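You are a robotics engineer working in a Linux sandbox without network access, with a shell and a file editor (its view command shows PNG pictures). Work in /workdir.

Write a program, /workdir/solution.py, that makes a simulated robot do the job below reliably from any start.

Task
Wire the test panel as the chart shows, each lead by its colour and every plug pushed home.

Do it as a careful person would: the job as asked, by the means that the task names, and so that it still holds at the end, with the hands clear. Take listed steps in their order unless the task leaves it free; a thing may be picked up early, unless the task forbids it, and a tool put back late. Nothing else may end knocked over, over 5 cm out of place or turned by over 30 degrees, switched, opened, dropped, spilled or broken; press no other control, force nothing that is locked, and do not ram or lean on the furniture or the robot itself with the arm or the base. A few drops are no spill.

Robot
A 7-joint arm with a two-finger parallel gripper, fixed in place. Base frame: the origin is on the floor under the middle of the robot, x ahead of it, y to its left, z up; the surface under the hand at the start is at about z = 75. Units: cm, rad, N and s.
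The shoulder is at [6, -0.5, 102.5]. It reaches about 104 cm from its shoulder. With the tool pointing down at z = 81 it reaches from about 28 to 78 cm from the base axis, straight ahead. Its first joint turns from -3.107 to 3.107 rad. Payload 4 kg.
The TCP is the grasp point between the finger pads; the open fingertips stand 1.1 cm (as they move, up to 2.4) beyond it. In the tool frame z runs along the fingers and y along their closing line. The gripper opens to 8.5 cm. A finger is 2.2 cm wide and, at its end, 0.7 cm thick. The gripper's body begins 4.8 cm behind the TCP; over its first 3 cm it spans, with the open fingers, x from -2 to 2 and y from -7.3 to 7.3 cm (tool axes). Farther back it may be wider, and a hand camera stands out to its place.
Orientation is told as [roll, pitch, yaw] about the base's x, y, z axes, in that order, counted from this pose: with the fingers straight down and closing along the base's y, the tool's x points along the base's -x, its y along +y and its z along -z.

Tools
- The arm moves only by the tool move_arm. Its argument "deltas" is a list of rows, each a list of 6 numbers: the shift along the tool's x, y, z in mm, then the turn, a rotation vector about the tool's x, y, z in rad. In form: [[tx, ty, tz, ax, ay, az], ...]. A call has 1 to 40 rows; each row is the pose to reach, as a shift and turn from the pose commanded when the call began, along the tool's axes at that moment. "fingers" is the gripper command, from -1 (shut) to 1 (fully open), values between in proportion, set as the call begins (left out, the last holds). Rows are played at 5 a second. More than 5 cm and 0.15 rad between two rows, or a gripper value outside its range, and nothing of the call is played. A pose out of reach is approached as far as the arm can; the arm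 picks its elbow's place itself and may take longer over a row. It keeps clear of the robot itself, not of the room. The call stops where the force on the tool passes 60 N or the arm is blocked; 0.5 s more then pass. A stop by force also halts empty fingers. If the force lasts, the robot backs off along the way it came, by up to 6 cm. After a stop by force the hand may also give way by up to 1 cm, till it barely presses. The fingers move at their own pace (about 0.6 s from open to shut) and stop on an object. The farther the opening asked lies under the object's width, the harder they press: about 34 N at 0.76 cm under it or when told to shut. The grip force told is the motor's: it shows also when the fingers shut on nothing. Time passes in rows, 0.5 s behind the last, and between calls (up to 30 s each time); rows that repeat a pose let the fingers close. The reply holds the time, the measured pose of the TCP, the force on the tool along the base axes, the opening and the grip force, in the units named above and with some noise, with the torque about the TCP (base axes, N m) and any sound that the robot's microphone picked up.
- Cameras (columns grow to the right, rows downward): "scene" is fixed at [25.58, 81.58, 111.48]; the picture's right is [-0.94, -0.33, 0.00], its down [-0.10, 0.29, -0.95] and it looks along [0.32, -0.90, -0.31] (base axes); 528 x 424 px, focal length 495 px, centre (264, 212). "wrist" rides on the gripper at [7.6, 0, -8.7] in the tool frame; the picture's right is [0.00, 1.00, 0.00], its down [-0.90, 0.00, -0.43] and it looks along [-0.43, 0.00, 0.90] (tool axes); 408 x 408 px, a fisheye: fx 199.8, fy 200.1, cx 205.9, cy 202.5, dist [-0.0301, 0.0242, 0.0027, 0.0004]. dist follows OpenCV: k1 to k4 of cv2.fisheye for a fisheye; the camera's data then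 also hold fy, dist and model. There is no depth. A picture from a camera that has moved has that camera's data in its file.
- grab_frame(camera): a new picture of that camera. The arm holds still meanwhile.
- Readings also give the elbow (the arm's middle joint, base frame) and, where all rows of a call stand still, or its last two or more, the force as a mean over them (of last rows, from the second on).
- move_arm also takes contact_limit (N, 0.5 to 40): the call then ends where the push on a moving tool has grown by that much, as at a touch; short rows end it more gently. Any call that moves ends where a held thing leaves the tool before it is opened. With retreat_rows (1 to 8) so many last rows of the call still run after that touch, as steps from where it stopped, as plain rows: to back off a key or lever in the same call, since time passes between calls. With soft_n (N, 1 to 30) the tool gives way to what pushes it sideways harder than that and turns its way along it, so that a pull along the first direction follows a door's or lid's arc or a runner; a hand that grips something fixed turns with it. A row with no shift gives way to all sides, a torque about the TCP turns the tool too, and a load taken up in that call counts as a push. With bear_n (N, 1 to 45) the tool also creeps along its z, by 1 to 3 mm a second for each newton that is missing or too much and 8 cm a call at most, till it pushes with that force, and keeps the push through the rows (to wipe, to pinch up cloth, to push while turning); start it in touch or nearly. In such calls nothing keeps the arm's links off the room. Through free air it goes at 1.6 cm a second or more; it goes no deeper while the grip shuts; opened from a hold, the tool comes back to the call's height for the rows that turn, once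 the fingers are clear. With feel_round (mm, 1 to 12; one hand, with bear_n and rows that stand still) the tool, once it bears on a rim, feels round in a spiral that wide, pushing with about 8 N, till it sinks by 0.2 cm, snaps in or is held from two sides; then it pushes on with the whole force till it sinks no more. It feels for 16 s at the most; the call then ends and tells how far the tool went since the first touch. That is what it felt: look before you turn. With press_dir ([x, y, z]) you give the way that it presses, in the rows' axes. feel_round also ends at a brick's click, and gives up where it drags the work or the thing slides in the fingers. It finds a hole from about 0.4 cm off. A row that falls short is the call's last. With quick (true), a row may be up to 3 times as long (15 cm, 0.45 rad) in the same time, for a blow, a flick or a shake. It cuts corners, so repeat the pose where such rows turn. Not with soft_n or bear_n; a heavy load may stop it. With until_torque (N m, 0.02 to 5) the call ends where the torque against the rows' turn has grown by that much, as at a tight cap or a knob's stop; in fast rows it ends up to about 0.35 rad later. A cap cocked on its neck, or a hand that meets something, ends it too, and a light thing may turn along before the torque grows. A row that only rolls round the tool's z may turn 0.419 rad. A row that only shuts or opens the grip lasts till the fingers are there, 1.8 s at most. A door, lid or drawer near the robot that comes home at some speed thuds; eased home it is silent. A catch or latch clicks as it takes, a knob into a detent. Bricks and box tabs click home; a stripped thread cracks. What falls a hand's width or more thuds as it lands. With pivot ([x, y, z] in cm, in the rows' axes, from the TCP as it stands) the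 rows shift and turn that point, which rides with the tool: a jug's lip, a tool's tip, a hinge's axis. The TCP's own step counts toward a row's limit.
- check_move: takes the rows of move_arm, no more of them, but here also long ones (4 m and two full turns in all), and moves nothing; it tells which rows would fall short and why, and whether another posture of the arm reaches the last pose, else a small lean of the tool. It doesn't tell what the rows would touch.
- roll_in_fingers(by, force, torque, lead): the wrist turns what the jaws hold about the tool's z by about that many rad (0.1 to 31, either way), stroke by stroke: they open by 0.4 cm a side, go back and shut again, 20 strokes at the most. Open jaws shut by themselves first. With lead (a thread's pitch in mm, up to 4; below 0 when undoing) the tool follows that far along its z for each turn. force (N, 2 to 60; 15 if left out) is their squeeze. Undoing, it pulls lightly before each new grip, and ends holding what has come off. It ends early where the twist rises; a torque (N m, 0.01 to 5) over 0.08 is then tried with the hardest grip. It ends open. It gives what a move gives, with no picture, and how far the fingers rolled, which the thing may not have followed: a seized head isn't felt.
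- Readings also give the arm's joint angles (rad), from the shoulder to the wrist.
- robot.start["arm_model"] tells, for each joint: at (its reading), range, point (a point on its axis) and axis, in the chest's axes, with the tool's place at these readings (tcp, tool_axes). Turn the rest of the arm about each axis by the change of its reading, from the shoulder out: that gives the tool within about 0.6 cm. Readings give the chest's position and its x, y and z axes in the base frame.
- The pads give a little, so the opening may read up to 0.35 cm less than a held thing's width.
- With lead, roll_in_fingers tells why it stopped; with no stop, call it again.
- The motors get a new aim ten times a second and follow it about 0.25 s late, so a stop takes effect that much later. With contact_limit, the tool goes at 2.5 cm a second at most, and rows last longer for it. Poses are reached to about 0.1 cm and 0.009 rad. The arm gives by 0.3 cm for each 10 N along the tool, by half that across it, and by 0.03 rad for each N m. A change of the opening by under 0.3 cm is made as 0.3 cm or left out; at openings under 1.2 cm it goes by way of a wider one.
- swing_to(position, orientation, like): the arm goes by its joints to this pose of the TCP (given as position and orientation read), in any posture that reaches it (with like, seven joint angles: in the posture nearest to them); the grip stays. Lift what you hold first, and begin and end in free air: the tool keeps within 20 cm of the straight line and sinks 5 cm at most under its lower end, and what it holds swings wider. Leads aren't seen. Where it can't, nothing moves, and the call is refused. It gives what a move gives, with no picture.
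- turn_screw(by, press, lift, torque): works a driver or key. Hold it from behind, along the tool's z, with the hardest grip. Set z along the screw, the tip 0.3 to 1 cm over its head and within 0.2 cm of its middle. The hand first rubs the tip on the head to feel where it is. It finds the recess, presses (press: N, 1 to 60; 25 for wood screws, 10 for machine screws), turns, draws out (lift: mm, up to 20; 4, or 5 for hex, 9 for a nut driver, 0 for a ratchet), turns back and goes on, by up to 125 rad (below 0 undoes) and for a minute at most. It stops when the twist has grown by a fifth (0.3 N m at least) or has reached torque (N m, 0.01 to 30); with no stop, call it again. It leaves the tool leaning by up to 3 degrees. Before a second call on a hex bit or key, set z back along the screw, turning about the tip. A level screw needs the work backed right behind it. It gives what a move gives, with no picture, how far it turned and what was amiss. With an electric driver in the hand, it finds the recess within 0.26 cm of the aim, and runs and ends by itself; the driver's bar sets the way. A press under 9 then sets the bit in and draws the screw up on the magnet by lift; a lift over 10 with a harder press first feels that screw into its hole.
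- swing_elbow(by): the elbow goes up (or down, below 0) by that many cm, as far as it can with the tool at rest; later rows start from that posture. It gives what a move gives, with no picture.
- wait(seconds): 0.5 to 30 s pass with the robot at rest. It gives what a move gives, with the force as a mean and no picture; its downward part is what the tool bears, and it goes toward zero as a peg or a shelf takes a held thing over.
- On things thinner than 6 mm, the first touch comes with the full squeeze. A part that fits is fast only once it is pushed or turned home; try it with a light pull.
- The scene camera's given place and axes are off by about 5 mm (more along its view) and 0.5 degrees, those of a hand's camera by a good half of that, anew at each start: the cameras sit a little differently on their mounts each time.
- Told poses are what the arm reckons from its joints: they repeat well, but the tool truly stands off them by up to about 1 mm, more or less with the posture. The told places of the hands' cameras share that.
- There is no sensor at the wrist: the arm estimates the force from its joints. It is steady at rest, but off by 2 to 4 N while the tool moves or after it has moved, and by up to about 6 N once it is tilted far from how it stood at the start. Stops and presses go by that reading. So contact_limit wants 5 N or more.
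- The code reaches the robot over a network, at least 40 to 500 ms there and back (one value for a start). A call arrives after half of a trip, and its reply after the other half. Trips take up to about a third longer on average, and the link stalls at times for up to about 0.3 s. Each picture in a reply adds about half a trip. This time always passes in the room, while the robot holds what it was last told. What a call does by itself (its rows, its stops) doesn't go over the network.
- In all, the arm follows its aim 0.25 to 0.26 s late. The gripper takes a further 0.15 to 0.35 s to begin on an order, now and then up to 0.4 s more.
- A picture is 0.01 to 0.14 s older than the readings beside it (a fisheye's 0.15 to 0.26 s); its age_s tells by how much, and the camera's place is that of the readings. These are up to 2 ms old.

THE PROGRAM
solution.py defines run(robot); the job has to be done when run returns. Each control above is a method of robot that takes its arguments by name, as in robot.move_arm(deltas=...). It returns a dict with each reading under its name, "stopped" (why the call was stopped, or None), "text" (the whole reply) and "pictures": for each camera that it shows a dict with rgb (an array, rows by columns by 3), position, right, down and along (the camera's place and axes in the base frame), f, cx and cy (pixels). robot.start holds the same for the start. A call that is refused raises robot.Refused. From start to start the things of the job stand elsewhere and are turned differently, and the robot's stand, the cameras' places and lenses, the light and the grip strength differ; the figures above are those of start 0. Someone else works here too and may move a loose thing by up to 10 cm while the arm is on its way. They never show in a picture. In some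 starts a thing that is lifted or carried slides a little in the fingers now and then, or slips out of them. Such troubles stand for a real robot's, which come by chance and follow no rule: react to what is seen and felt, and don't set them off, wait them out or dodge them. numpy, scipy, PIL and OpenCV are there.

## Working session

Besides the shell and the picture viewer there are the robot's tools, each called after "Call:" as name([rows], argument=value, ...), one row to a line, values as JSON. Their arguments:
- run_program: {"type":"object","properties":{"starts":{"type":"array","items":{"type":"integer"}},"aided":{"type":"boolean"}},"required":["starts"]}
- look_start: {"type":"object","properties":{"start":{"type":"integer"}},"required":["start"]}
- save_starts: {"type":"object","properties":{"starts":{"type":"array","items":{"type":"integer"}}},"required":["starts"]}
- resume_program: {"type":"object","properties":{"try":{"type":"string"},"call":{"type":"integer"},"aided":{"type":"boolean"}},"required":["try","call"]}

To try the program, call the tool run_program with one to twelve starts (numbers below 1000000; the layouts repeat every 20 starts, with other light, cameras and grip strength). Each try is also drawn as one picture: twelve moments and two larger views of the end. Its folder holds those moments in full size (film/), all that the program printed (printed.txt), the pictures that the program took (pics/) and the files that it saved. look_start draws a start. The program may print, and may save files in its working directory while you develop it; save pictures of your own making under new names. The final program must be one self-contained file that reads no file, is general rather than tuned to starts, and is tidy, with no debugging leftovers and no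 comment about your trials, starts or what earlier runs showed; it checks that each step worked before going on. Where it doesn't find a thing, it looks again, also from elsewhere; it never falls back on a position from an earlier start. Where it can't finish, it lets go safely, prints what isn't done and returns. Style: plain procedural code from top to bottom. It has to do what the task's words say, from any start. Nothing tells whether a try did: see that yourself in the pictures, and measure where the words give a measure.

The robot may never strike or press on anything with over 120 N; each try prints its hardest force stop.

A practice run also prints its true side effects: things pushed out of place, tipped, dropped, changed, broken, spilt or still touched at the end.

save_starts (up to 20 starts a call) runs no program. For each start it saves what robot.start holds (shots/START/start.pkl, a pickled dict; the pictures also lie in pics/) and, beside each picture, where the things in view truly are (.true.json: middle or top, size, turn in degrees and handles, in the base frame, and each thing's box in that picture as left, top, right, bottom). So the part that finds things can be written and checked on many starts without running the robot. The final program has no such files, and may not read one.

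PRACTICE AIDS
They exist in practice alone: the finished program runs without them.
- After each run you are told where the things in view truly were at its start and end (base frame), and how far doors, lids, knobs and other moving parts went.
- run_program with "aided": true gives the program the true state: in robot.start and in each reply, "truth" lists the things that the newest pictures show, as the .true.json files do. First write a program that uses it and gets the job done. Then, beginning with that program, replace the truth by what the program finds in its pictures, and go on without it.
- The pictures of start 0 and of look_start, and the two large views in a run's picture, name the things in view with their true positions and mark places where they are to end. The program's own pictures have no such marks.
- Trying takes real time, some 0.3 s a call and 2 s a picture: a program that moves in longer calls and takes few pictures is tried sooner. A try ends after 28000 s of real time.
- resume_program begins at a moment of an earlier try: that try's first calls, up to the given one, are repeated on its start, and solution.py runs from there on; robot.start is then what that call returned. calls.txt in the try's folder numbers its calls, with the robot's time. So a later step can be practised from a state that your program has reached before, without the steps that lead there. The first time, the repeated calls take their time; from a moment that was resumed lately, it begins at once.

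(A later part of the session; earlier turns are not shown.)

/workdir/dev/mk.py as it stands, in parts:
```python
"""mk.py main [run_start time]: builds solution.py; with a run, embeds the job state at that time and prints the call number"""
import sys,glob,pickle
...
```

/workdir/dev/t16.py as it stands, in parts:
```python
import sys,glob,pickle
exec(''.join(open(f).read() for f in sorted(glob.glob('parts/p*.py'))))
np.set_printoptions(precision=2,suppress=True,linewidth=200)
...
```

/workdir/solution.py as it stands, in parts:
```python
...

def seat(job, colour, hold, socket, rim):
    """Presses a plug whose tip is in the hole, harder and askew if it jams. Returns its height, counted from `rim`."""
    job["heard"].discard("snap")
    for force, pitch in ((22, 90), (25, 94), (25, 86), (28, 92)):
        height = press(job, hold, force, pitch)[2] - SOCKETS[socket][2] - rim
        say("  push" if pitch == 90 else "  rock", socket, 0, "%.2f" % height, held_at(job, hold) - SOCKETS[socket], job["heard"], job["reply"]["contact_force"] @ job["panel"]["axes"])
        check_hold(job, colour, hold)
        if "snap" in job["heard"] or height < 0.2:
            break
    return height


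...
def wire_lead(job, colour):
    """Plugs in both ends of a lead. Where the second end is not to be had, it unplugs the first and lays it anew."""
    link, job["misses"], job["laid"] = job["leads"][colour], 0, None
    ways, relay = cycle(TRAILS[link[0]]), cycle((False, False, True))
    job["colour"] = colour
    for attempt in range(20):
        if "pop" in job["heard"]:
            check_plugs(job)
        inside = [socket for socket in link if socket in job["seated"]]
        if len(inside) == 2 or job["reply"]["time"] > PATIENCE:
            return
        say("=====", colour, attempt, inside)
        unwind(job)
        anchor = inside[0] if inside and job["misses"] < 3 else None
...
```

```bash
cd /workdir && cat > dev/final.py <<'E'
"""final.py: builds solution.py from the parts without the development lines"""
import glob,re
text=''.join(open(f).read() for f in sorted(glob.glob('parts/p*.py')))
lines=[l for l in text.split('\n') if not re.match(r'\s*(say|peek|report|check_hold)\(|\s*job\["colour"\] =',l)]
text='\n'.join(lines)
for a,b in (('for attempt in range(20):','for _ in range(20):'),('def seat(job, colour, hold','def seat(job, hold'),('seat(job, colour, hold','seat(job, hold')):
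    assert text.count(a)==1,a; text=text.replace(a,b)
compile(text,'solution.py','exec'); open('solution.py','w').write(text)
print(len(lines),'lines; longest',max(map(len,lines)))
E
python3 dev/final.py; python3 -m pyflakes solution.py 2>&1 | head; cat parts/p2_panel.py; sed -n '/^def wire_lead/,$p' solution.py
```

```text
1218 lines; longest 138
python3.13: No module named pyflakes


# ---------------------------------------------------------------- finding the panel

def rough_panel(view):
    """The panel's pose to a few cm, from the colours of its boxes; also how well they fit."""
    grid = plane_grid(np.array([0, 0, NOMINAL_TABLE + PANEL_HEIGHT - 0.3]), np.eye(3), (-120, 120), (-120, 120), 1)
    rgb = cv2.GaussianBlur(view["rgb"], (0, 0), 1.0)
    r, g, b = np.moveaxis(rgb, 2, 0) + 4
    level = np.percentile(g, 70)
    plain = ramp(b / r, 0.72, 0.88) * ramp(g / r, 1.45, 1.25)
    kinds = np.dstack([ramp(g / r, 1.2, 1.7) * ramp(b / g, 1.35, 1.15),
                       ramp(g / level, 0.65, 0.35) * ramp(b / r, 0.55, 0.75) * (rgb.sum(2) > 6),
                       plain * ramp(g / level, 0.3, 0.5),
                       ramp(b / r, 0.85, 0.72) * ramp(g / level, 0.3, 0.5)]).astype(np.float32)
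    kinds = cv2.blur(sample(kinds, project(view, grid)), (3, 3))
    patches = [(0, (5, 8), (13, 20)), (1, (5, 8), (-20, -13)), (1, (-3, 4), (-5, 5)),
               (2, (-4.5, -1), (11.5, 16)), (2, (-4.5, -1), (-16, -11.5)), (3, (-20, -14), (-20, 20))]
    best = (0.0, None)
    for yaw in np.radians(np.arange(0, 360, 3)):
        axes, score = turn(yaw * UP), 1.0
        for kind, u_range, v_range in patches:
            steps = [np.round(axes @ [u, v, 0]).astype(int) for u in np.linspace(*u_range, 3)
                     for v in np.linspace(*v_range, 4)]
            score = score * np.mean([kinds[30 + i:-30 + i, 30 + j:-30 + j, kind]
                                     for i, j, _ in steps], 0)
        if score.max() > best[0]:
            i, j = np.unravel_index(score.argmax(), score.shape)
            best = (score.max(), {"at": grid[30 + i, 30 + j] + 0.3 * UP, "axes": axes})
    return best[1], best[0] ** (1 / len(patches))


def socket_pattern(name, per_cm, blur):
    """How a socket looks from above: a pale plate with a dark hole, on its box."""
    fine = 5
    half_u, half_v = round(1.1 * per_cm) + 0.5, round(1.5 * per_cm) + 0.5
    u = (np.arange(round(2 * half_u * fine))[:, None] + 0.5) / fine / per_cm - half_u / per_cm
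    v = (np.arange(round(2 * half_v * fine))[None, :] + 0.5) / fine / per_cm - half_v / per_cm
    hole = HOLES[name]
    inside = np.hypot(u, v) < hole[0] / 2 if len(hole) == 1 else (abs(u) < hole[0] / 2) & (abs(v) < hole[1] / 2)
    box = 0.7 if name in ("SHOULDER", "ELBOW") else 0.2
    image = np.where(inside, 0.0, np.where((abs(u) < 0.85) & (abs(v) < 1.2), 1.0, box)).astype(np.float32)
    image = cv2.resize(image, None, fx=1 / fine, fy=1 / fine, interpolation=cv2.INTER_AREA)
    return cv2.GaussianBlur(image, (0, 0), blur * per_cm, borderType=cv2.BORDER_REPLICATE)


def socket_match(view, panel, name, reach, per_cm):
    """Likeness to the socket's pattern of each place within `reach` of where it should be."""
    place = on_panel(panel, SOCKETS[name])
    pattern = socket_pattern(name, per_cm, np.linalg.norm(place - view["at"]) / view["f"][0])
    half_u, half_v = (np.array(pattern.shape) // 2 + round(reach * per_cm)) / per_cm
    grid = plane_grid(place, panel["axes"], (-half_u, half_u), (-half_v, half_v), per_cm)
    return cv2.matchTemplate(sample(view["rgb"].mean(2), project(view, grid)), pattern, cv2.TM_CCOEFF_NORMED)


def lock_on_panel(view, panel):
    """Shifts and turns a rough pose until all sockets fit the picture; also how well they do."""
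    best = (-1.0, None)
    for yaw in np.radians(np.arange(-14, 14.1, 1.0)):
        trial = {"at": panel["at"], "axes": turn(yaw * UP) @ panel["axes"]}
        score = np.mean([cv2.dilate(socket_match(view, trial, name, 8, 6), np.ones((3, 3))) for name in SOCKETS], 0)
        if score.max() > best[0]:
            shift = np.array(np.unravel_index(score.argmax(), score.shape)) / 6 - 8
            best = (score.max(), {"at": on_panel(trial, [*shift, 0]), "axes": trial["axes"]})
    return best[1], best[0]


def sight_sockets(view, panel, reach):
    """Pixel places of the sockets that the picture shows plainly."""
    seen = {}
    for name, spot in SOCKETS.items():
        place = on_panel(panel, spot)
        ray = unit(place - view["at"])
        if ray @ view["axes"][:, 2] < np.cos(0.9) or ray[2] > -0.45:
            continue
        score = socket_match(view, panel, name, reach, 20)
        i, j = np.unravel_index(score.argmax(), score.shape)
        if score[i, j] < 0.75 or min(i, j) == 0 or max(i, j) == len(score) - 1:
            continue
        shift = [k + 0.5 * (a - c) / (a - 2 * b + c - 1e-9) - len(score) // 2
                 for k, (a, b, c) in ((i, score[i - 1:i + 2, j]), (j, score[i, j - 1:j + 2]))]
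        seen[name] = project(view, place + panel["axes"][:, :2] @ shift / 20)
    return seen


def adjust(pictures, panel):
    """Fits the panel's pose and the hand camera's mount to the sockets in several pictures.

    Returns both, the number of sightings used and their median error in pixels.
    """
    def pose_of(x):
        return {"at": panel["at"] + x[:3], "axes": turn(x[3] * UP) @ panel["axes"]}

    def errors(x):
        views = [make_view(picture, x[4:]) for picture in pictures]
        misses = [project(view, on_panel(pose_of(x), [SOCKETS[name] for name in seen])) - list(seen.values())
                  for view, seen in zip(views, sightings) if seen]
        return np.concatenate([*(m.ravel() for m in misses), 0.3 * x[4:7], 20 * x[7:], 0.1 * x[:4]])

    x = np.zeros(10)
    for reach in (1.3, 0.6, 0.4):
        sightings = [sight_sockets(make_view(picture, x[4:]), pose_of(x), reach) for picture in pictures]
        fit = least_squares(errors, x, loss="soft_l1", f_scale=0.4, x_scale=[1, 1, 1, 0.05] + [1] * 3 + [0.05] * 3)
        x = fit.x
    count = sum(map(len, sightings))
    return pose_of(x), x[4:], count, np.median(abs(fit.fun[:max(2 * count, 1)]))
def wire_lead(job, colour):
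    """Plugs in both ends of a lead. Where the second end is not to be had, it unplugs the first and lays it anew."""
    link, job["misses"], job["laid"] = job["leads"][colour], 0, None
    ways, relay = cycle(TRAILS[link[0]]), cycle((False, False, True))
    for _ in range(20):
        if "pop" in job["heard"]:
            check_plugs(job)
        inside = [socket for socket in link if socket in job["seated"]]
        if len(inside) == 2 or job["reply"]["time"] > PATIENCE:
            return
        unwind(job)
        anchor = inside[0] if inside and job["misses"] < 3 else None
        socket = link[1] if anchor == link[0] else link[0]
        tries = 1 if anchor else 2
        if inside and not anchor:
            hold, job["misses"] = pull_out(job, colour, inside[0]), 0
            tries = 0 if hold and next(relay) else tries
        else:
            hold = fetch(job, colour, socket, anchor, job["misses"])
        job["misses"] += 1
        if not hold:
            continue
        for _ in range(tries):
            brought = holding(job) and (carry(job, hold, socket) if anchor else trail(job, hold, socket, next(ways)))
            if brought and push_home(job, colour, hold, socket):
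                job["seated"].add(socket)
                job["misses"] = 0
                let_go(job)
                break
        else:
            lay_down(job, colour, hold, anchor)


def wire_panel(job):
    """Wires the leads in turn and checks them; what is missing gets two more rounds."""
    for _ in range(3):
        try:
            for colour in job["leads"]:
                wire_lead(job, colour)
            check_plugs(job)
            if len(job["seated"]) == len(SOCKETS):
                return
        except job["robot"].Refused:
            let_go(job)


def run(robot):
    job = {"robot": robot, "shoulder": shoulder_place(robot.start), "mount": np.zeros(6), "heard": set(),
           "seated": set(), "tried": np.zeros(3), "width": 3.0, "rng": np.random.default_rng(0)}
    note(job, robot.start)
    view = measure_panel(job, robot.start["pictures"]["scene"])
    for _ in range(2):
        view = view or measure_panel(job, robot.grab_frame(camera="scene")["pictures"]["scene"])
    if not view:
        print("Nothing is wired: the panel was not found.")
        return
    job["leads"] = read_chart(job, view)
    wire_panel(job)
    missing = [socket for socket in SOCKETS if socket not in job["seated"]]
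    print("Not done, no plug in: " + ", ".join(missing) if missing else "All four leads are plugged in.")
```

```bash
cd /workdir && ls && wc -l solution.py && python3 -m py_compile solution.py && sed -n 1,330p solution.py
```

```text
dev
parts
parts_v20
parts_v22
parts_v25
parts_v33
parts_v36
parts_v45
pics
runs
shots
solution.py
start0
1217 solution.py
"""Wires the drive test panel with its four leads.

Lengths are in cm. A pose is a point and a 3 x 3 matrix whose columns are its axes.
Panel axes: u from its front edge to its back, v to the left along it, w up. Their origin
lies on the controller's top, amid its four sockets.
Plug axes: x the way it points, y across its broad side, z across its flat side. Their
origin is the middle of the grip's front face, which ends up on the socket.
"""
from contextlib import suppress
from itertools import cycle, product

import cv2
import numpy as np
from scipy import ndimage
from scipy.optimize import least_squares
from scipy.spatial.transform import Rotation

UP = np.array([0.0, 0.0, 1.0])
TOOL_DOWN = np.diag([-1.0, 1.0, -1.0])
NOMINAL_TABLE = 75.0
CAMERA = np.array([7.6, 0.0, -8.7])  # the hand camera, in tool axes
WRIST = 31.0  # from the TCP back to the wrist
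UPPER_ARM, FOREARM = 42.1, 31.4
PATIENCE = 2000.0  # seconds after which no new attempt is begun
FINGER_ROW = 226  # below this row the hand's picture shows the gripper

# The chart's four links, each with the socket first that leaves room for the loose end on
# its left. The back row comes first, because the hand reaches it across the front row.
LINKS = [("USB", "COMPUTER"), ("POWER", "12 V POWER"), ("M1", "SHOULDER"), ("ELBOW", "M2")]

# The panel. Blocks are (u from, u to, v from, v to, w of the top).
PANEL_HEIGHT = 4.42
BLOCKS = {
    "board": (-7.4, 11.6, -25.0, 25.0, -3.65),
    "controller": (-4.7, 5.05, -6.85, 6.85, 0.0),
    "fins": (-3.3, 3.1, -1.6, 1.6, 0.7),
    "shoulder": (-5.95, 0.2, 10.5, 22.3, -0.8),
    "elbow": (-5.95, 0.2, -22.3, -10.5, -0.8),
    "shoulder motor": (-4.9, -0.5, 17.2, 21.6, 3.3),
    "elbow motor": (-4.9, -0.5, -21.6, -17.2, 3.3),
    "computer": (3.6, 9.65, 11.4, 21.4, -0.6),
    "supply": (3.75, 9.65, -21.7, -11.0, 0.15),
}
SOCKETS = {
    "M1": (-2.0, 4.5, 0.0), "M2": (-2.0, -4.5, 0.0),
    "USB": (2.0, 4.5, 0.0), "POWER": (2.0, -4.5, 0.0),
    "SHOULDER": (-2.0, 12.9, -0.8), "ELBOW": (-2.0, -12.9, -0.8),
    "COMPUTER": (7.52, 13.9, -0.6), "12 V POWER": (7.45, -13.4, 0.15),
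}
HOLES = {"M1": (0.95, 1.35), "M2": (0.95, 1.35), "SHOULDER": (0.95, 1.35), "ELBOW": (0.95, 1.35),
         "USB": (0.6, 1.35), "COMPUTER": (0.6, 1.35), "POWER": (0.7,), "12 V POWER": (0.7,)}

# The plugs: the grip's length, half width, half thickness and edge radius; the metal tip's
# length, half width and half thickness. A tapering sleeve joins the grip to the cable.
DRIVE_PLUG = {"grip": (2.6, 0.75, 0.6, 0.12), "tip": (1.2, 0.6, 0.4), "round": False}
PLUGS = {"blue": DRIVE_PLUG, "yellow": DRIVE_PLUG,
         "white": {"grip": (2.5, 0.8, 0.45, 0.12), "tip": (0.9, 0.6, 0.23), "round": False},
         "red": {"grip": (2.6, 0.55, 0.55, 0.28), "tip": (0.9, 0.28, 0.28), "round": True}}
SLEEVE = 1.1
# Ways to draw a lead to its first socket, each of which rolls the far plug differently: how far in front
# and to the left of the socket it hangs, how far left it is laid half way and at the end, and the plug's swing.
TRAILS = {
    "USB": [(30, 7.5, 5.2, 1.2, 172), (30, -3.5, -3, -2, 183), (24, 9, 8, 2, 165), (27, 4, 4, 2.5, 180), (25, -2, -3, -2, 188)],
    "POWER": [(30, 8.0, 5.0, 0.3, 174), (26, 4, 4, 2, 175), (30, -3.5, -3, -2, 183)],
    "M1": [(26, 6.5, 4.3, 1.2, 172), (20, 9.5, 9, 2, 165), (26, -3.4, -2.8, -2, 183), (21, 2, 3, 2, 175), (20, -4, -5, -2, 192)],
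    "ELBOW": [(20, 15, 10, 2, 165), (20, 12, 9.5, 2, 165), (21, 3, 4, 2, 175), (20, -4, -5, -2, 192), (26, -3.4, -2.8, -2, 183)],
}
WOOD = np.array([1.0, 0.885, 0.71])  # the table's hue where the white lead looks white


# ---------------------------------------------------------------- geometry and cameras

def turn(vector):
    return cv2.Rodrigues(np.asarray(vector, float))[0]


def turn_between(a, b):
    """Rotation vector, in base axes, that takes the axes a to the axes b."""
    return Rotation.from_matrix(b @ a.T).as_rotvec()


def unit(v):
    return v / np.linalg.norm(v)


def wrap(angle):
    return (angle + np.pi) % (2 * np.pi) - np.pi


def make_view(picture, mount=np.zeros(6)):
    """A picture with its camera, the camera's pose corrected by `mount` (shift, turn)."""
    left, _, right = np.linalg.svd(np.array([picture["right"], picture["down"], picture["along"]], float).T)
    axes = left @ right
    return {"rgb": np.asarray(picture["rgb"], np.float32), "raw": picture,
            "at": np.array(picture["position"], float) + axes @ mount[:3], "axes": axes @ turn(mount[3:]),
            "f": np.array([picture["f"], picture.get("fy", picture["f"])]),
            "centre": np.array([picture["cx"], picture["cy"]]) - 0.5, "dist": picture.get("dist"),
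            "fisheye": picture.get("model") == "fisheye"}


def project(view, points):
    """Pixel places of points; what lies behind a plain lens lands far outside the picture."""
    q = (np.asarray(points, float) - view["at"]) @ view["axes"]
    if not view["fisheye"]:
        return view["centre"] + view["f"] * q[..., :2] / np.maximum(q[..., 2:], 1e-3)
    radius = np.hypot(q[..., 0], q[..., 1]) + 1e-9
    angle = np.arctan2(radius, q[..., 2])
    k, a2 = view["dist"], np.minimum(angle, 1.5) ** 2
    bent = angle * (1 + a2 * (k[0] + a2 * (k[1] + a2 * (k[2] + a2 * k[3]))))
    return view["centre"] + view["f"] * q[..., :2] * (bent / radius)[..., None]


def sample(image, pixels):
    pixels = np.clip(pixels, -1e4, 1e4).astype(np.float32)
    return cv2.remap(image, pixels[..., 0], pixels[..., 1], cv2.INTER_LINEAR)


def plane_grid(origin, axes, u_range, v_range, per_cm):
    """Points of a plane; rows run along the first axis, columns along the second."""
    u = np.arange(round(u_range[0] * per_cm), round(u_range[1] * per_cm) + 1) / per_cm
    v = np.arange(round(v_range[0] * per_cm), round(v_range[1] * per_cm) + 1) / per_cm
    return origin + u[:, None, None] * axes[:, 0] + v[None, :, None] * axes[:, 1]


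def on_panel(panel, point):
    return panel["at"] + np.asarray(point, float) @ panel["axes"].T


def in_panel(panel, point):
    return (np.asarray(point, float) - panel["at"]) @ panel["axes"]


def ramp(x, low, high):
    return np.clip((x - low) / (high - low), 0, 1)


def to_plane(view, pixel, height):
    """The point at that height which the fisheye shows at that pixel."""
    flat = (np.asarray(pixel, float) - view["centre"]) / view["f"]
    angle = bent = np.linalg.norm(flat) + 1e-9
    for _ in range(8):
        angle = bent / np.polyval([*view["dist"][::-1], 1], angle ** 2)
    ray = view["axes"] @ [*(flat * np.sin(angle) / bent), np.cos(angle)]
    return view["at"] + ray * (height - view["at"][2]) / ray[2]


# ---------------------------------------------------------------- finding the panel

def rough_panel(view):
    """The panel's pose to a few cm, from the colours of its boxes; also how well they fit."""
    grid = plane_grid(np.array([0, 0, NOMINAL_TABLE + PANEL_HEIGHT - 0.3]), np.eye(3), (-120, 120), (-120, 120), 1)
    rgb = cv2.GaussianBlur(view["rgb"], (0, 0), 1.0)
    r, g, b = np.moveaxis(rgb, 2, 0) + 4
    level = np.percentile(g, 70)
    plain = ramp(b / r, 0.72, 0.88) * ramp(g / r, 1.45, 1.25)
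    kinds = np.dstack([ramp(g / r, 1.2, 1.7) * ramp(b / g, 1.35, 1.15),
                       ramp(g / level, 0.65, 0.35) * ramp(b / r, 0.55, 0.75) * (rgb.sum(2) > 6),
                       plain * ramp(g / level, 0.3, 0.5),
                       ramp(b / r, 0.85, 0.72) * ramp(g / level, 0.3, 0.5)]).astype(np.float32)
    kinds = cv2.blur(sample(kinds, project(view, grid)), (3, 3))
    patches = [(0, (5, 8), (13, 20)), (1, (5, 8), (-20, -13)), (1, (-3, 4), (-5, 5)),
               (2, (-4.5, -1), (11.5, 16)), (2, (-4.5, -1), (-16, -11.5)), (3, (-20, -14), (-20, 20))]
    best = (0.0, None)
    for yaw in np.radians(np.arange(0, 360, 3)):
        axes, score = turn(yaw * UP), 1.0
        for kind, u_range, v_range in patches:
            steps = [np.round(axes @ [u, v, 0]).astype(int) for u in np.linspace(*u_range, 3)
                     for v in np.linspace(*v_range, 4)]
            score = score * np.mean([kinds[30 + i:-30 + i, 30 + j:-30 + j, kind]
                                     for i, j, _ in steps], 0)
        if score.max() > best[0]:
            i, j = np.unravel_index(score.argmax(), score.shape)
            best = (score.max(), {"at": grid[30 + i, 30 + j] + 0.3 * UP, "axes": axes})
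    return best[1], best[0] ** (1 / len(patches))


def socket_pattern(name, per_cm, blur):
    """How a socket looks from above: a pale plate with a dark hole, on its box."""
    fine = 5
    half_u, half_v = round(1.1 * per_cm) + 0.5, round(1.5 * per_cm) + 0.5
    u = (np.arange(round(2 * half_u * fine))[:, None] + 0.5) / fine / per_cm - half_u / per_cm
    v = (np.arange(round(2 * half_v * fine))[None, :] + 0.5) / fine / per_cm - half_v / per_cm
    hole = HOLES[name]
    inside = np.hypot(u, v) < hole[0] / 2 if len(hole) == 1 else (abs(u) < hole[0] / 2) & (abs(v) < hole[1] / 2)
    box = 0.7 if name in ("SHOULDER", "ELBOW") else 0.2
    image = np.where(inside, 0.0, np.where((abs(u) < 0.85) & (abs(v) < 1.2), 1.0, box)).astype(np.float32)
    image = cv2.resize(image, None, fx=1 / fine, fy=1 / fine, interpolation=cv2.INTER_AREA)
    return cv2.GaussianBlur(image, (0, 0), blur * per_cm, borderType=cv2.BORDER_REPLICATE)


def socket_match(view, panel, name, reach, per_cm):
    """Likeness to the socket's pattern of each place within `reach` of where it should be."""
    place = on_panel(panel, SOCKETS[name])
    pattern = socket_pattern(name, per_cm, np.linalg.norm(place - view["at"]) / view["f"][0])
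    half_u, half_v = (np.array(pattern.shape) // 2 + round(reach * per_cm)) / per_cm
    grid = plane_grid(place, panel["axes"], (-half_u, half_u), (-half_v, half_v), per_cm)
    return cv2.matchTemplate(sample(view["rgb"].mean(2), project(view, grid)), pattern, cv2.TM_CCOEFF_NORMED)


def lock_on_panel(view, panel):
    """Shifts and turns a rough pose until all sockets fit the picture; also how well they do."""
    best = (-1.0, None)
    for yaw in np.radians(np.arange(-14, 14.1, 1.0)):
        trial = {"at": panel["at"], "axes": turn(yaw * UP) @ panel["axes"]}
        score = np.mean([cv2.dilate(socket_match(view, trial, name, 8, 6), np.ones((3, 3))) for name in SOCKETS], 0)
        if score.max() > best[0]:
            shift = np.array(np.unravel_index(score.argmax(), score.shape)) / 6 - 8
            best = (score.max(), {"at": on_panel(trial, [*shift, 0]), "axes": trial["axes"]})
    return best[1], best[0]


def sight_sockets(view, panel, reach):
    """Pixel places of the sockets that the picture shows plainly."""
    seen = {}
    for name, spot in SOCKETS.items():
        place = on_panel(panel, spot)
        ray = unit(place - view["at"])
        if ray @ view["axes"][:, 2] < np.cos(0.9) or ray[2] > -0.45:
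            continue
        score = socket_match(view, panel, name, reach, 20)
        i, j = np.unravel_index(score.argmax(), score.shape)
        if score[i, j] < 0.75 or min(i, j) == 0 or max(i, j) == len(score) - 1:
            continue
        shift = [k + 0.5 * (a - c) / (a - 2 * b + c - 1e-9) - len(score) // 2
                 for k, (a, b, c) in ((i, score[i - 1:i + 2, j]), (j, score[i, j - 1:j + 2]))]
        seen[name] = project(view, place + panel["axes"][:, :2] @ shift / 20)
    return seen


def adjust(pictures, panel):
    """Fits the panel's pose and the hand camera's mount to the sockets in several pictures.

    Returns both, the number of sightings used and their median error in pixels.
    """
    def pose_of(x):
        return {"at": panel["at"] + x[:3], "axes": turn(x[3] * UP) @ panel["axes"]}

    def errors(x):
        views = [make_view(picture, x[4:]) for picture in pictures]
        misses = [project(view, on_panel(pose_of(x), [SOCKETS[name] for name in seen])) - list(seen.values())
                  for view, seen in zip(views, sightings) if seen]
        return np.concatenate([*(m.ravel() for m in misses), 0.3 * x[4:7], 20 * x[7:], 0.1 * x[:4]])

    x = np.zeros(10)
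    for reach in (1.3, 0.6, 0.4):
        sightings = [sight_sockets(make_view(picture, x[4:]), pose_of(x), reach) for picture in pictures]
        fit = least_squares(errors, x, loss="soft_l1", f_scale=0.4, x_scale=[1, 1, 1, 0.05] + [1] * 3 + [0.05] * 3)
        x = fit.x
    count = sum(map(len, sightings))
    return pose_of(x), x[4:], count, np.median(abs(fit.fun[:max(2 * count, 1)]))


# ---------------------------------------------------------------- finding the leads

def colour_gains(views, panel):
    """Gains that undo the hand camera's colour cast, from the bare table in front of the panel."""
    grid = plane_grid(on_panel(panel, [0, 0, -PANEL_HEIGHT]), panel["axes"], (-30, -9), (-30, 30), 1)
    wood = np.concatenate([sample(view["rgb"], project(view, grid)).reshape(-1, 3) for view in views])
    wood = wood[(wood[:, 0] < 245) & (wood[:, 0] > 90) & (wood[:, 2] < 0.85 * wood[:, 0])]
    return WOOD / np.median(wood / wood[:, :1], 0)


def colour_map(view, colour, gains):
    """For each pixel, the share of it (0 to 1) that has that lead's colour, or that is "wood"."""
    if colour in view:
        return view[colour]
    rgb = cv2.GaussianBlur(view["rgb"], (0, 0), 0.6)
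    r, g, b = np.moveaxis(rgb * gains.astype(np.float32), 2, 0) + 3
    r0, g0, b0 = np.moveaxis(cv2.medianBlur(rgb.astype(np.uint8), 41) * gains.astype(np.float32), 2, 0) + 3
    top = np.maximum(np.maximum(r, g), b) + 10
    if colour == "blue":
        share = ramp((b - r) / top, -0.1, 0.45) * ramp((b - g) / top, 0.0, 0.1)
        share *= ramp(cv2.dilate((b - np.maximum(r, g)) / top, np.ones((5, 5))), 0.17, 0.25)
    elif colour == "red":
        share = ramp(np.minimum(r - 2 * g + b, r - g) / top, 0.06, 0.45)
    elif colour == "yellow":
        ground = np.where(r0 > 240, np.clip((np.minimum(r0, g0) - b0) / r0, 0.0, 0.17), 0.17)
        share = ramp((np.minimum(r, g) - b) / top - ground, 0.04, np.where(r0 > 240, 0.22, 0.33))
        share *= ramp(g / r, 0.62, 0.72)
    elif colour == "white":
        ground = np.where(r0 > 240, np.clip(b0 / r0, 0.72, 0.95), 0.72)
        share = ramp(b / r - ground, 0.03, 0.16) * ramp(b / r, 1.45, 1.3)
        share *= np.maximum(ramp(b / b0, 0.95, 1.25), ramp(rgb[..., 2], 235, 250)) * ramp(g, 60, 100)
    else:
        share = ramp(b / r, 0.45, 0.55) * np.maximum(ramp(b / r, 0.92, 0.84), r > 240) * ramp(g / r, 0.65, 0.75)
    view[colour] = share.astype(np.float32)
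    return view[colour]


def spot_plugs(view, colour, gains, panel):
    """Plugs of that colour on the table in front of the panel, the likeliest first: (score, pose)."""
    per_cm, (length, half_width, half_thick, _) = 4, PLUGS[colour]["grip"]
    origin = on_panel(panel, [0, 0, 2 * half_thick - PANEL_HEIGHT])
    middle = in_panel(panel, view["at"])[1]
    grid = plane_grid(origin, panel["axes"], (-41, BLOCKS["board"][0]), (middle - 34, middle + 34), per_cm)
    pixels = project(view, grid)
    share = sample(colour_map(view, colour, gains), pixels) * (pixels[..., 1] < FINGER_ROW).astype(np.float32)
    u, v = np.mgrid[-20:21, -20:21] / per_cm

    def mean_in(along, across, low, high, inner, outer):
        patch = ((along > low) & (along < high) & (abs(across) >= inner) & (abs(across) < outer)).astype(np.float32)
        return cv2.filter2D(share, -1, patch / patch.sum(), borderType=cv2.BORDER_CONSTANT)

    angles, scores = np.radians(np.arange(0, 360, 15)), []
    for angle in angles:
        frame = u * np.cos(angle) + v * np.sin(angle), v * np.cos(angle) - u * np.sin(angle)
        grip = np.minimum(mean_in(*frame, -length / 2, 0, 0, half_width), mean_in(*frame, 0, length / 2, 0, half_width))
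        flanks = mean_in(*frame, -1.5, 1.5, half_width + 0.5, half_width + 1.1)
        cable = mean_in(*frame, -4.6, -2.6, 0, 0.8)
        beside = mean_in(*frame, -4.6, -2.6, 1.1, 1.7)
        ahead = mean_in(*frame, 2.8, 4.4, 0, 0.8)
        scores.append((grip - 1.5 * flanks) * (0.5 + 0.5 * np.clip((cable - beside - ahead) / 0.13, -0.8, 1)))
    best, which = np.max(scores, 0), np.argmax(scores, 0)
    best *= ramp(cv2.blur(sample(colour_map(view, "wood", gains), pixels), (29, 29)), -0.3, 0.6)
    found = []
    for i, j in np.argwhere((best == cv2.dilate(best, np.ones((13, 13)))) & (best > 0.2)):
        axes = panel["axes"] @ turn(angles[which[i, j]] * UP)
        found.append((float(best[i, j]), (grid[i, j] - half_thick * UP + axes[:, 0] * length / 2, axes)))
    return sorted(found, key=lambda item: -item[0])


def plug_model(colour):
    """A plug as convex parts, from its cable to its tip: (corner points, flat faces with their normals)."""
    def block(low, high, wide, thick, edge):
        centre, half = np.array([(low + high) / 2, 0, 0]), np.array([(high - low) / 2, wide, thick])
        signs = np.array([(a, b, c) for a in (-1, 1) for b in (-1, 1) for c in (-1, 1)])
        ball = [*np.eye(3), *(1 - np.eye(3)) / np.sqrt(2)]
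        points = centre + np.concatenate([signs * (half - edge + edge * b) for b in ball])
        faces = [(centre + signs[signs[:, k] == side] * (half - 0.3 * edge), side * np.eye(3)[k])
                 for k in range(3) for side in (-1, 1)]
```

```bash
cd /workdir && sed -n 330,760p solution.py
```

```text
                 for k in range(3) for side in (-1, 1)]
        return points, faces

    def tube(x0, r0, x1, r1):
        ring = np.array([(0, np.cos(a), np.sin(a)) for a in np.arange(12) * np.pi / 6])
        return np.concatenate([ring * r0 + [x0, 0, 0], ring * r1 + [x1, 0, 0]]), []

    (length, wide, thick, edge), tip = PLUGS[colour]["grip"], PLUGS[colour]["tip"]
    back = -length - SLEEVE
    return [tube(back - 2.0, 0.18, back, 0.18), tube(back, 0.24, -length, 0.4), block(-length, 0, wide, thick, edge),
            tube(0, tip[1], tip[0], tip[1]) if PLUGS[colour]["round"] else block(0, *tip, 0.05)]


def outside(view, points, pixels):
    """How far, in pixels, each pixel lies outside the outline of a convex part (below 0 inside)."""
    hull = cv2.convexHull(project(view, points).astype(np.float32))[:, 0].astype(float)
    edges = np.roll(hull, -1, 0) - hull
    size = np.hypot(*edges.T)
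    normals = edges[:, ::-1] * [1, -1] / np.maximum(size, 1e-9)[:, None]
    return (normals @ pixels.T - (normals * hull).sum(1)[:, None] - 99.0 * (size < 1e-3)[:, None]).max(0)


def place_points(pose, points):
    return pose[0] + np.asarray(points, float) @ pose[1].T


def soft_step(gap, blur):
    return 1 / (1 + np.exp(np.clip(1.7 * gap / blur, -30, 30)))


def nudged(pose, change):
    """The plug's pose shifted along its own axes and turned about its middle."""
    axes = pose[1] @ turn(change[3:])
    return place_points(pose, change[:3] + [-1.3, 0, 0]) + 1.3 * axes[:, 0], axes


def pixels_near(view, parts, pose, margin, stride=1):
    box = project(view, place_points(pose, np.concatenate([points for points, _ in parts[1:]])))
    low = np.clip(box.min(0) - margin, 0, view["rgb"].shape[1::-1]).astype(int)
    high = np.clip(box.max(0) + margin + 1, 0, view["rgb"].shape[1::-1]).astype(int)
    pixels = np.mgrid[low[0]:high[0]:stride, low[1]:high[1]:stride].reshape(2, -1).T
    gaps = np.array([outside(view, place_points(pose, points), pixels) for points, _ in parts])
    near = gaps[1:].min(0) < margin
    return pixels[near], gaps[:, near]


def descend(errors, x, rounds):
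    """Damped Gauss-Newton steps on a vector of errors."""
    now, damping = errors(x), 0.02
    for _ in range(rounds):
        slopes = np.array([(errors(x + 0.01 * step) - now) / 0.01 for step in np.eye(len(x))])
        normal = slopes @ slopes.T
        for _ in range(4):
            step = -np.linalg.solve(normal + damping * np.diag(np.diag(normal) + 1e-9), slopes @ now)
            trial = errors(x + step)
            if trial @ trial < now @ now:
                break
            damping = 6 * damping + 0.05
        else:
            break
        gain, x, now, damping = 1 - (trial @ trial) / (now @ now), x + step, trial, damping / 5
        if gain < 2e-3:
            break
    return x, now @ now


def fit_outline(views, colour, gains, pose, slack, blurs=(4.0, 2.0)):
    """Moves a plug's model onto its colour in the pictures; `slack` is how far it may give along and
    about its axes. Returns the pose and how well the worst picture matches (1 at best)."""
    parts, slack, match = plug_model(colour), np.asarray(slack, float), 0.0

    def drawn(view, trial, pixels, blur):
        return soft_step(np.min([outside(view, place_points(trial, p), pixels) for p, _ in parts[:3]], 0), blur)

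    def errors(x):
        return np.concatenate([drawn(view, nudged(pose, x * slack), pixels, blur) - seen
                               for view, pixels, seen in patches] + [0.5 * x])

    for blur in blurs:
        patches = []
        for view in views:
            pixels, gaps = pixels_near(view, parts, pose, 3.5 * blur, 2)
            if colour == "white" and blur < 3:
                pixels = pixels[gaps[3] > 1.5]
            if len(pixels) < 30:
                return pose, 0.0
            share = cv2.GaussianBlur(colour_map(view, colour, gains), (0, 0), np.sqrt(blur ** 2 - 1))
            patches.append((view, pixels, share[pixels[:, 1], pixels[:, 0]]))
        pose = nudged(pose, slack * descend(errors, np.zeros(6), 8)[0])
        pairs = [(drawn(view, pose, pixels, blur), seen) for view, pixels, seen in patches]
        match = min(1 - ((a - b) ** 2).sum() / max((a ** 2).sum(), 1) for a, b in pairs)
    return pose, float(match)


def face_layers(view, parts, pose, pixels):
    """Each pixel's share in each flat face or round part of the plug."""
    eye = (view["at"] - pose[0]) @ pose[1]
    layers, free = [], np.ones(len(pixels))
    for points, faces in sorted(parts, key=lambda part: max(part[0][:, 0].min() - eye[0], eye[0] - part[0][:, 0].max())):
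        cover = free * soft_step(outside(view, place_points(pose, points), pixels), 0.9)
        free = free - cover
        gaps = [outside(view, place_points(pose, corners), pixels) for corners, normal in faces
                if (eye - corners[0]) @ normal > 0.2] or [np.zeros(len(pixels))]
        shares = np.exp((np.min(gaps, 0) - gaps) * 0.8)
        layers += list(cover * shares / shares.sum(0))
    return np.array(layers), free


def fit_faces(views, colour, pose, slack):
    """Refines a plug's pose by painting its faces, each in the colour that suits best, over the ground
    around it. Returns the pose and the remaining error."""
    parts, slack, cost = plug_model(colour), np.asarray(slack, float), 0.0

    def errors(x):
        trial, misses = nudged(pose, x * slack), [4.0 * x]
        for view, pixels, seen, ground, weight in patches:
            layers, free = face_layers(view, parts, trial, pixels)
            wanted, weighted = seen - free[:, None] * ground, layers * weight
            paint = np.linalg.solve(weighted @ layers.T + 1e-3 * np.eye(len(layers)), weighted @ wanted)
            miss = np.sqrt(weight)[:, None] * (wanted - layers.T @ paint) / 8
            misses.append((miss / (1 + (miss ** 2).sum(1, keepdims=True) / 9) ** 0.25).ravel())
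        return np.concatenate(misses)

    for _ in range(2):
        patches = []
        for view in views:
            pixels, gaps = pixels_near(view, parts, pose, 6)
            rim = np.zeros(view["rgb"].shape[:2], np.float32)
            rim[pixels[:, 1], pixels[:, 0]] = np.exp(-gaps.min(0).clip(0) / 1.5) * (gaps.min(0) > 2.2)
            ground = cv2.GaussianBlur(view["rgb"] * rim[..., None], (0, 0), 2.5)
            ground /= cv2.GaussianBlur(rim, (0, 0), 2.5)[..., None] + 1e-9
            keep = gaps[1:].min(0) < 3.5
            if keep.sum() < 60:
                return pose, np.inf
            at = pixels[keep, 1], pixels[keep, 0]
            weight = np.where(gaps[3, keep] < np.minimum(gaps[2, keep], 2.5), 0.25, 1.0)
            patches.append((view, pixels[keep], view["rgb"][at], ground[at], weight))
        x, cost = descend(errors, np.zeros(6), 6)
        pose, cost = nudged(pose, x * slack), cost / sum(patch[4].sum() for patch in patches)
    return pose, float(cost)


# ---------------------------------------------------------------- planning a grip

def gripper_points(width):
    """Points on the outside of the hand at that opening, in tool axes."""
    half, tip = width / 2, 2.4 - 0.018 * width ** 2
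    rings = [(tip - back, 1.1, y) for back, outer in ((0, 0.7), (0.6, 1.0), (1.2, 1.35), (2.5, 1.35), (4.0, 1.35))
             for y in (half, half + outer / 2, half + outer)]
    links = np.array([(tip - 4.4, 1.4, half + 3.1), (-4.5, 2.0, 5.0 + half / 2), (-6.5, 2.0, 6.7 + half / 7), (-8, 2.0, 6.0)])
    rings += [*links, *(links[1:] + links[:-1]) / 2, *(links * [1, 1, 0.6])]
    points = [(x, side * y, z) for z, wide, y in rings for x in (-wide, -wide / 2, 0, wide) for side in (-1, 1)]
    points += [(radius * np.cos(a), radius * np.sin(a), z) for a in np.arange(12) * np.pi / 6
               for z, radius in ((-8, 3.8), (-12, 4.0), (-16, 4.7), (-23, 4.7), (-31, 5.0))]
    for xs, ys, zs in (((-5.5,), (-2, 2), (-12, -8)), ((6.5, 10), (-1.5, 1.5), (-11.7, -8.3)),
                       ((8.2,), (-4.6, 0, 4.6), (-16.5, -14))):
        points += [(x, y, z) for x in xs for y in ys for z in zs]
    return np.array(points)


def room_round(job, points, arches=False):
    """The least distance of points from the table, and from the things on the panel and behind it."""
    local = in_panel(job["panel"], points)
    height = local[:, 2] + PANEL_HEIGHT
    boxes = list(BLOCKS.values())
    for u, v, w in map(SOCKETS.get, job["seated"]):
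        boxes += [(u - 0.6, u + 0.6, v - 0.8, v + 0.8, w + 2.6), (u - 0.4, u + 0.4, v - 0.4, v + 0.4, w + 4.2)]
    boxes += [(-6, 11, -17, 17, 12)] if arches and job["seated"] else []
    u0, u1, v0, v1, top = np.array(boxes).T[..., None]
    u, v, w = local.T
    return height.min(), min(np.max([u0 - u, u - u1, v0 - v, v - v1, w - top], 0).min(),
                             (0.8 * (13 - u) + 0.58 * height).min())


def stretch(job, tool):
    """The distance from the shoulder to the wrist at that pose of the tool."""
    return np.linalg.norm(tool[0] - WRIST * tool[1][:, 2] - job["shoulder"])


def strained(job, tool, margin=0.0):
    """Whether a pose of the tool needs a straight elbow or a fully bent wrist, or comes within `margin` of it."""
    reach = stretch(job, tool)
    if reach > 72.3 - margin:
        return True
    along = (tool[0] - WRIST * tool[1][:, 2] - job["shoulder"]) / reach
    droop = np.arccos(np.clip((reach ** 2 + FOREARM ** 2 - UPPER_ARM ** 2) / (2 * reach * FOREARM), -1, 1))
    forearm = np.cos(droop) * along + np.sin(droop) * unit(along * along[2] - UP)
    return forearm @ tool[1][:, 2] < np.cos(2.0 - 0.05 * margin)


def eased(job, pose):
    """The pose with the tool turned upright as far as the arm needs to hold it at ease."""
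    tilt = turn_between(pose[1], tool_axes(heading_of(pose[1])))
    poses = [(pose[0], turn(share * tilt) @ pose[1]) for share in np.linspace(0, 1, 9)]
    return next((pose for pose in poses if not strained(job, pose, 2.0)), poses[-1])


def clutter_map(job, views, colour, centre):
    """Heights of the other loose leads above the table round `centre`, five cells to the cm."""
    heights = np.zeros((121, 121), np.float32)
    loose = [other for other, link in job["leads"].items() if other != colour and not set(link) <= job["seated"]]
    for view, other in product(views, loose):
        for level, top, size in ((0.2, 0.4, 1), (0.8, 1.25, 4)):
            grid = plane_grid(np.array([*centre[:2], job["table"] + level]), np.eye(3), (-12, 12), (-12, 12), 5)
            pixels = project(view, grid)
            covered = (sample(colour_map(view, other, job["gains"]), pixels) > 0.45) & (pixels[..., 1] < FINGER_ROW)
            covered &= in_panel(job["panel"], grid)[..., 0] < BLOCKS["board"][0]
            heights = np.maximum(heights, top * ndimage.binary_opening(covered, np.ones((size, size))))
    return centre, ndimage.grey_dilation(heights, 2)


def tool_for(hold, point, axes):
    """The tool's pose that puts a held plug at this pose; `hold` is the plug's pose in tool axes."""
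    tool = axes @ hold[1].T
    return point - tool @ hold[0], tool


def hold_for(slant, depth, back=0.3):
    """A plug's pose between the fingers. They come from its top and behind, `slant` off its top's normal,
    reach `depth` below its axis and end `back` behind the grip's front face."""
    c, s = np.cos(slant), np.sin(slant)
    axes = np.array([[c, 0, s], [0, -1, 0], [s, 0, -c]])
    return np.array([-1.1, 0, 2.35]) + axes @ [back + 2.2 * c, 0, depth], axes


def plan_grip(job, colour, pose, clutter, slants, edgewise=False):
    """The best ways to take a plug at one of these slants, by its narrow sides or, `edgewise`, by any two.

    The fingers may come a little askew, as they straighten the plug when they shut.
    """
    _, wide, thick, _ = PLUGS[colour]["grip"]
    centre, heights = clutter
    ways, plans = [], []
    for quarter, roll, yaw, slant, sink, play in product(
            range(0, 4, 1 if edgewise or PLUGS[colour]["round"] else 2), (0, -0.12, 0.12, -0.25, 0.25),
            (0, -0.2, 0.2, -0.4, 0.4), slants, (0.6, 0.25, -0.08, -0.4), (0.65, 0.4)):
        plug = nudged(nudged(pose, np.array([0, 0, 0, quarter * np.pi / 2 + roll, 0, 0])), np.array([0, 0, 0, 0, 0, yaw]))
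        cost = 10 * abs(roll) + 5 * abs(yaw) + 0.07 * (slants[0] - slant) + 1.5 * (0.65 - play)
        cost += np.interp(sink, [-0.4, -0.08, 0.6], [2.0, 0.4, 0]) + (1 - plug[1][2, 2])
        if plug[1][2, 2] > 0.45:
            ways.append((cost, plug, quarter % 2, slant, sink, play + 1.5 * abs(yaw), 0.3 + 0.5 * abs(yaw)))
    for cost, plug, odd, slant, sink, play, back in sorted(ways, key=lambda way: way[0]):
        if len(plans) >= 10 and cost > plans[9]["cost"]:
            break
        across, down = (thick, wide) if odd else (wide, thick)
        play = max(play, np.hypot(wide, thick) - across + 0.3)
        hold = hold_for(np.radians(slant), down + sink, back)
        tool, away = tool_for(hold, *plug), plug[1][:, 2]
        points = place_points(tool, gripper_points(2 * (across + play)))
        if strained(job, tool) or points[:, 2].min() < job["table"] + 0.03:
            continue
        points = np.concatenate([points + lift * away for lift in (0, 1.5, 3)])
        floor, room = room_round(job, points)
        if room < 0.35:
            continue
        points = np.concatenate([points, place_points(tool, gripper_points(2 * across + 0.3))])
        cells = np.clip(np.round((points[:, :2] - centre[:2]) * 5).astype(int) + 60, 0, 120)
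        cost += 12 * max(0, (heights[cells[:, 0], cells[:, 1]] - points[:, 2] + job["table"]).max())
        cost += 2 * max(0, 1 - room) + 2 * max(0, 0.5 - floor) * (sink > 0) + 0.4 * max(0, stretch(job, tool) - 70)
        plans.append({"cost": cost, "tool": tool, "away": away, "opening": 2 * (across + play), "width": 2 * across,
                      "hold": (hold[0], hold[1] @ turn([odd * edgewise * np.pi / 2, 0, 0])), "plug": plug[0]})
        plans.sort(key=lambda plan: plan["cost"])
    return plans[:10]


def plan_rest(job, colour, hold, anchor):
    """The tool's pose that lays the held plug flat on a free spot, and the way that the plug then points.

    `anchor` is the socket that holds the lead's other plug, if any.
    """
    if anchor:
        spots = [(SOCKETS[anchor][0] + u, SOCKETS[anchor][1] + v, heading)
                 for u, v, heading in ((-20, 1, 3.0), (-19, 2.5, 2.85), (-21.5, 2, 2.95), (-18.5, 1, 3.0))]
    else:
        spots = [(u, v * side, side * np.pi / 2) for u in (-16, -20, -24, -28) for v in (6, 14, 22) for side in (1, -1)]
    options = []
    for u, v, heading in spots:
        point = on_panel(job["panel"], [u, v, 0.8 - PANEL_HEIGHT])
        level = job["panel"]["axes"] @ turn(heading * UP)
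        crowd = clutter_map(job, job["overview"], colour, point - 1.5 * level[:, 0])[1][42:79, 42:79].mean()
        for face, roll, pitch in product((0, np.pi), (0, -0.55, 0.55), (0.1, 0.45, 0.8)):
            at, axes = tool_for(hold, point, level @ turn([0, pitch, 0]) @ turn([face + roll, 0, 0]))
            points = place_points((at, axes), gripper_points(3.0))
            lift = max(0.9 * pitch, job["table"] + 0.3 - points[:, 2].min())
            tool = (at + lift * UP, axes)
            fits = room_round(job, points + lift * UP)[1] > 0.6 and stretch(job, tool) > 38
            if axes[2, 2] < -0.4 and fits and not strained(job, tool, 1.0):
                cost = 30 * crowd + lift + abs(roll) + pitch + 0.3 * np.linalg.norm(turn_between(job["tool"][1], axes))
                options.append((cost + 0.4 * job["rng"].random(), tool, level[:, 0]))
    return min(options, key=lambda option: option[0])[1:] if options else (None, None)


def view_pose(job, target, offset, heading):
    """A safe pose of the tool that shows `target` from `offset` beside it, turned near `heading`."""
    best = (np.inf, None)
    for height, swing, lean in product((14, 17, 20, 24), np.arange(-4, 4) * np.pi / 4, (0, -0.3, 0.3)):
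        camera = target + offset * height / 14 + height * UP
        ahead = (target - camera) @ [np.cos(heading + swing), np.sin(heading + swing), 0]
        axes = tool_axes(heading + swing, np.arctan2(ahead, height) + 0.17 + lean)
        tool = (camera - axes @ CAMERA, axes)
        cost = 0.4 * height + abs(swing) + 2 * abs(lean) + 3 * (1 + axes[2, 2])
        if cost < best[0] and stretch(job, tool) > 29 and not strained(job, tool, 4) and abs(winding(job, *tool, 0.0)) < 2.3:
            if min(room_round(job, place_points(tool, gripper_points(3.0)), True)) > 3:
                best = (cost, tool)
    return best[1]


# ---------------------------------------------------------------- moving the arm

def shoulder_place(start):
    return np.array(start["arm_model"]["point"][1]) @ np.array(start["chest axes"], float) + start["chest position"]


def tool_axes(heading, lean=0.0):
    """Fingers down with the camera on the side `heading`, then leaned so that they point that way."""
    return turn((heading + np.pi) * UP) @ turn([0, lean, 0]) @ TOOL_DOWN


def heading_of(axes):
    return np.arctan2(axes[1, 1], axes[0, 1]) + np.pi / 2


def panel_pose(job, point, swing=0.0, lean=0.0):
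    """A pose of the tool given in panel axes."""
    axes = job["panel"]["axes"]
    return on_panel(job["panel"], point), tool_axes(np.arctan2(axes[1, 0], axes[0, 0]) + swing, lean)


def winding(job, point, axes, near):
    """How far the hand is turned from the middle of the wrist's range, counted nearest to `near`."""
    wrist = point - WRIST * axes[:, 2] - job["shoulder"]
    return near + wrap(heading_of(axes) - np.arctan2(wrist[1], wrist[0]) - near)


def note(job, reply):
    """Keeps a reply, the tool's pose in it and the sounds that plugs made."""
    job["reply"] = reply
    job["tool"] = np.array(reply["position"], float), Rotation.from_euler("xyz", reply["orientation"]).as_matrix() @ TOOL_DOWN
    job["winding"] = winding(job, *job["tool"], reply["joint angles"][6] + 0.7 * reply["joint angles"][4])
    job["heard"] |= {word for word in ("snap", "pop") if word in str(reply.get("heard"))}
    return reply


def path_through(job, stops, side=1, step=4.5, swivel=0.14):
    """Poses from the tool's through `stops`, turning the way that the wrist allows.

    Near the end of the wrist's range `side` (1 or -1) tells which end to use.
    """
    poses, wound = [job["tool"]], job["winding"]
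    for point, axes in stops:
        start, goal = poses[-1], winding(job, point, axes, wound)
        if abs(goal - wound) > 0.7:
            goal = winding(job, point, axes, 0.85 * side)
        yaw = goal - wound + wrap(heading_of(axes) - heading_of(start[1]) - goal + wound)
        tilt, wound = turn_between(start[1], turn(-yaw * UP) @ axes), goal
        count = int(max(np.linalg.norm(point - start[0]) / step, np.linalg.norm(yaw * UP + tilt) / swivel)) + 1
        poses += [(start[0] + s * (point - start[0]), turn(s * yaw * UP) @ turn(s * tilt) @ start[1])
                  for s in np.arange(1, count + 1) / count]
    return poses[1:]


def rows_for(start, poses):
    """Rows of move_arm; their turns run on smoothly past half a turn."""
    rows, last = [], np.zeros(3)
    for point, axes in poses:
        vector = turn_between(start[1], axes) @ start[1]
        other = vector * (1 - 2 * np.pi / max(np.linalg.norm(vector), 1e-9))
        last = other if np.linalg.norm(last) > 2 and other @ last > 0 else vector
        rows.append([float(x) for x in (*(10 * (point - start[0]) @ start[1]), *last)])
    return rows


def arrived(job, pose, distance=0.6, angle=0.05):
    point, axes = job["tool"]
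    return np.linalg.norm(point - pose[0]) < distance and np.linalg.norm(turn_between(axes, pose[1])) < angle


def travel(job, stops, side=1, rest=0, step=4.5, **options):
    """Moves through the poses `stops` and stays `rest` rows at the last. Tells whether it got there."""
    poses = path_through(job, stops, side, step) + stops[-1:] * rest
    while True:
        count = 1
        while count < min(40, len(poses)) and np.linalg.norm(turn_between(job["tool"][1], poses[count][1])) < 2.8:
            count += 1
        reply = note(job, job["robot"].move_arm(deltas=rows_for(job["tool"], poses[:count]), **options))
        if reply["stopped"] or count == len(poses) or not arrived(job, poses[count - 1], 2.0, 0.13):
            return arrived(job, stops[-1])
        poses = poses[count - 1:]


def in_reach(job, stops):
    reply = job["robot"].check_move(deltas=rows_for(job["tool"], path_through(job, stops, 1, 9, 0.3)[:40]))
    return "would fall short" not in reply


def raised(job, pose, height):
    return eased(job, (np.array([*pose[0][:2], max(pose[0][2], job["table"] + height)]), pose[1]))


def hop_to(job, goal, height):
    """Stops on the way to a pose, at least that high above the table. The hand swings round upright."""
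    def upright(point, axes):
        spots = [point, np.array([*(point - WRIST * axes[:, 2])[:2], point[2]])]
        nearer = min(spots, key=lambda spot: np.linalg.norm(spot - job["shoulder"]))
        return [(nearer, tool_axes(heading_of(axes)))] if axes[2, 2] > -0.85 else []

    start, end = raised(job, job["tool"], height), raised(job, goal, height)
    return [start, *upright(*start), *upright(*end), end, goal]


def unwind(job):
    """Where the wrist has rolled over, swings the empty hand to a posture with all joints mid-range."""
    if abs(job["reply"]["joint angles"][4]) < 1.3:
        return
    travel(job, [raised(job, job["tool"], 28)])
    point, axes = panel_pose(job, [-25, 0, 24])
    bearing = np.arctan2(*(point - job["shoulder"])[1::-1])
    orientation = Rotation.from_matrix(axes @ TOOL_DOWN).as_euler("xyz").tolist()
    posture = [bearing + 0.3, 0.3, 0.35, 1.7, 0, 1.2, winding(job, point, axes, 0.0)]
    if job["tool"][0][2] > job["table"] + 20:
        with suppress(job["robot"].Refused):
            note(job, job["robot"].swing_to(position=point.tolist(), orientation=orientation, like=posture))


def opening(width):
    """The gripper command for an opening in cm."""
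    return float(np.clip(width / 4.25 - 1, -1, 1))


def set_fingers(job, width, rows=5):
    return note(job, job["robot"].move_arm(deltas=[[0] * 6] * rows, fingers=opening(width)))["width"]
```

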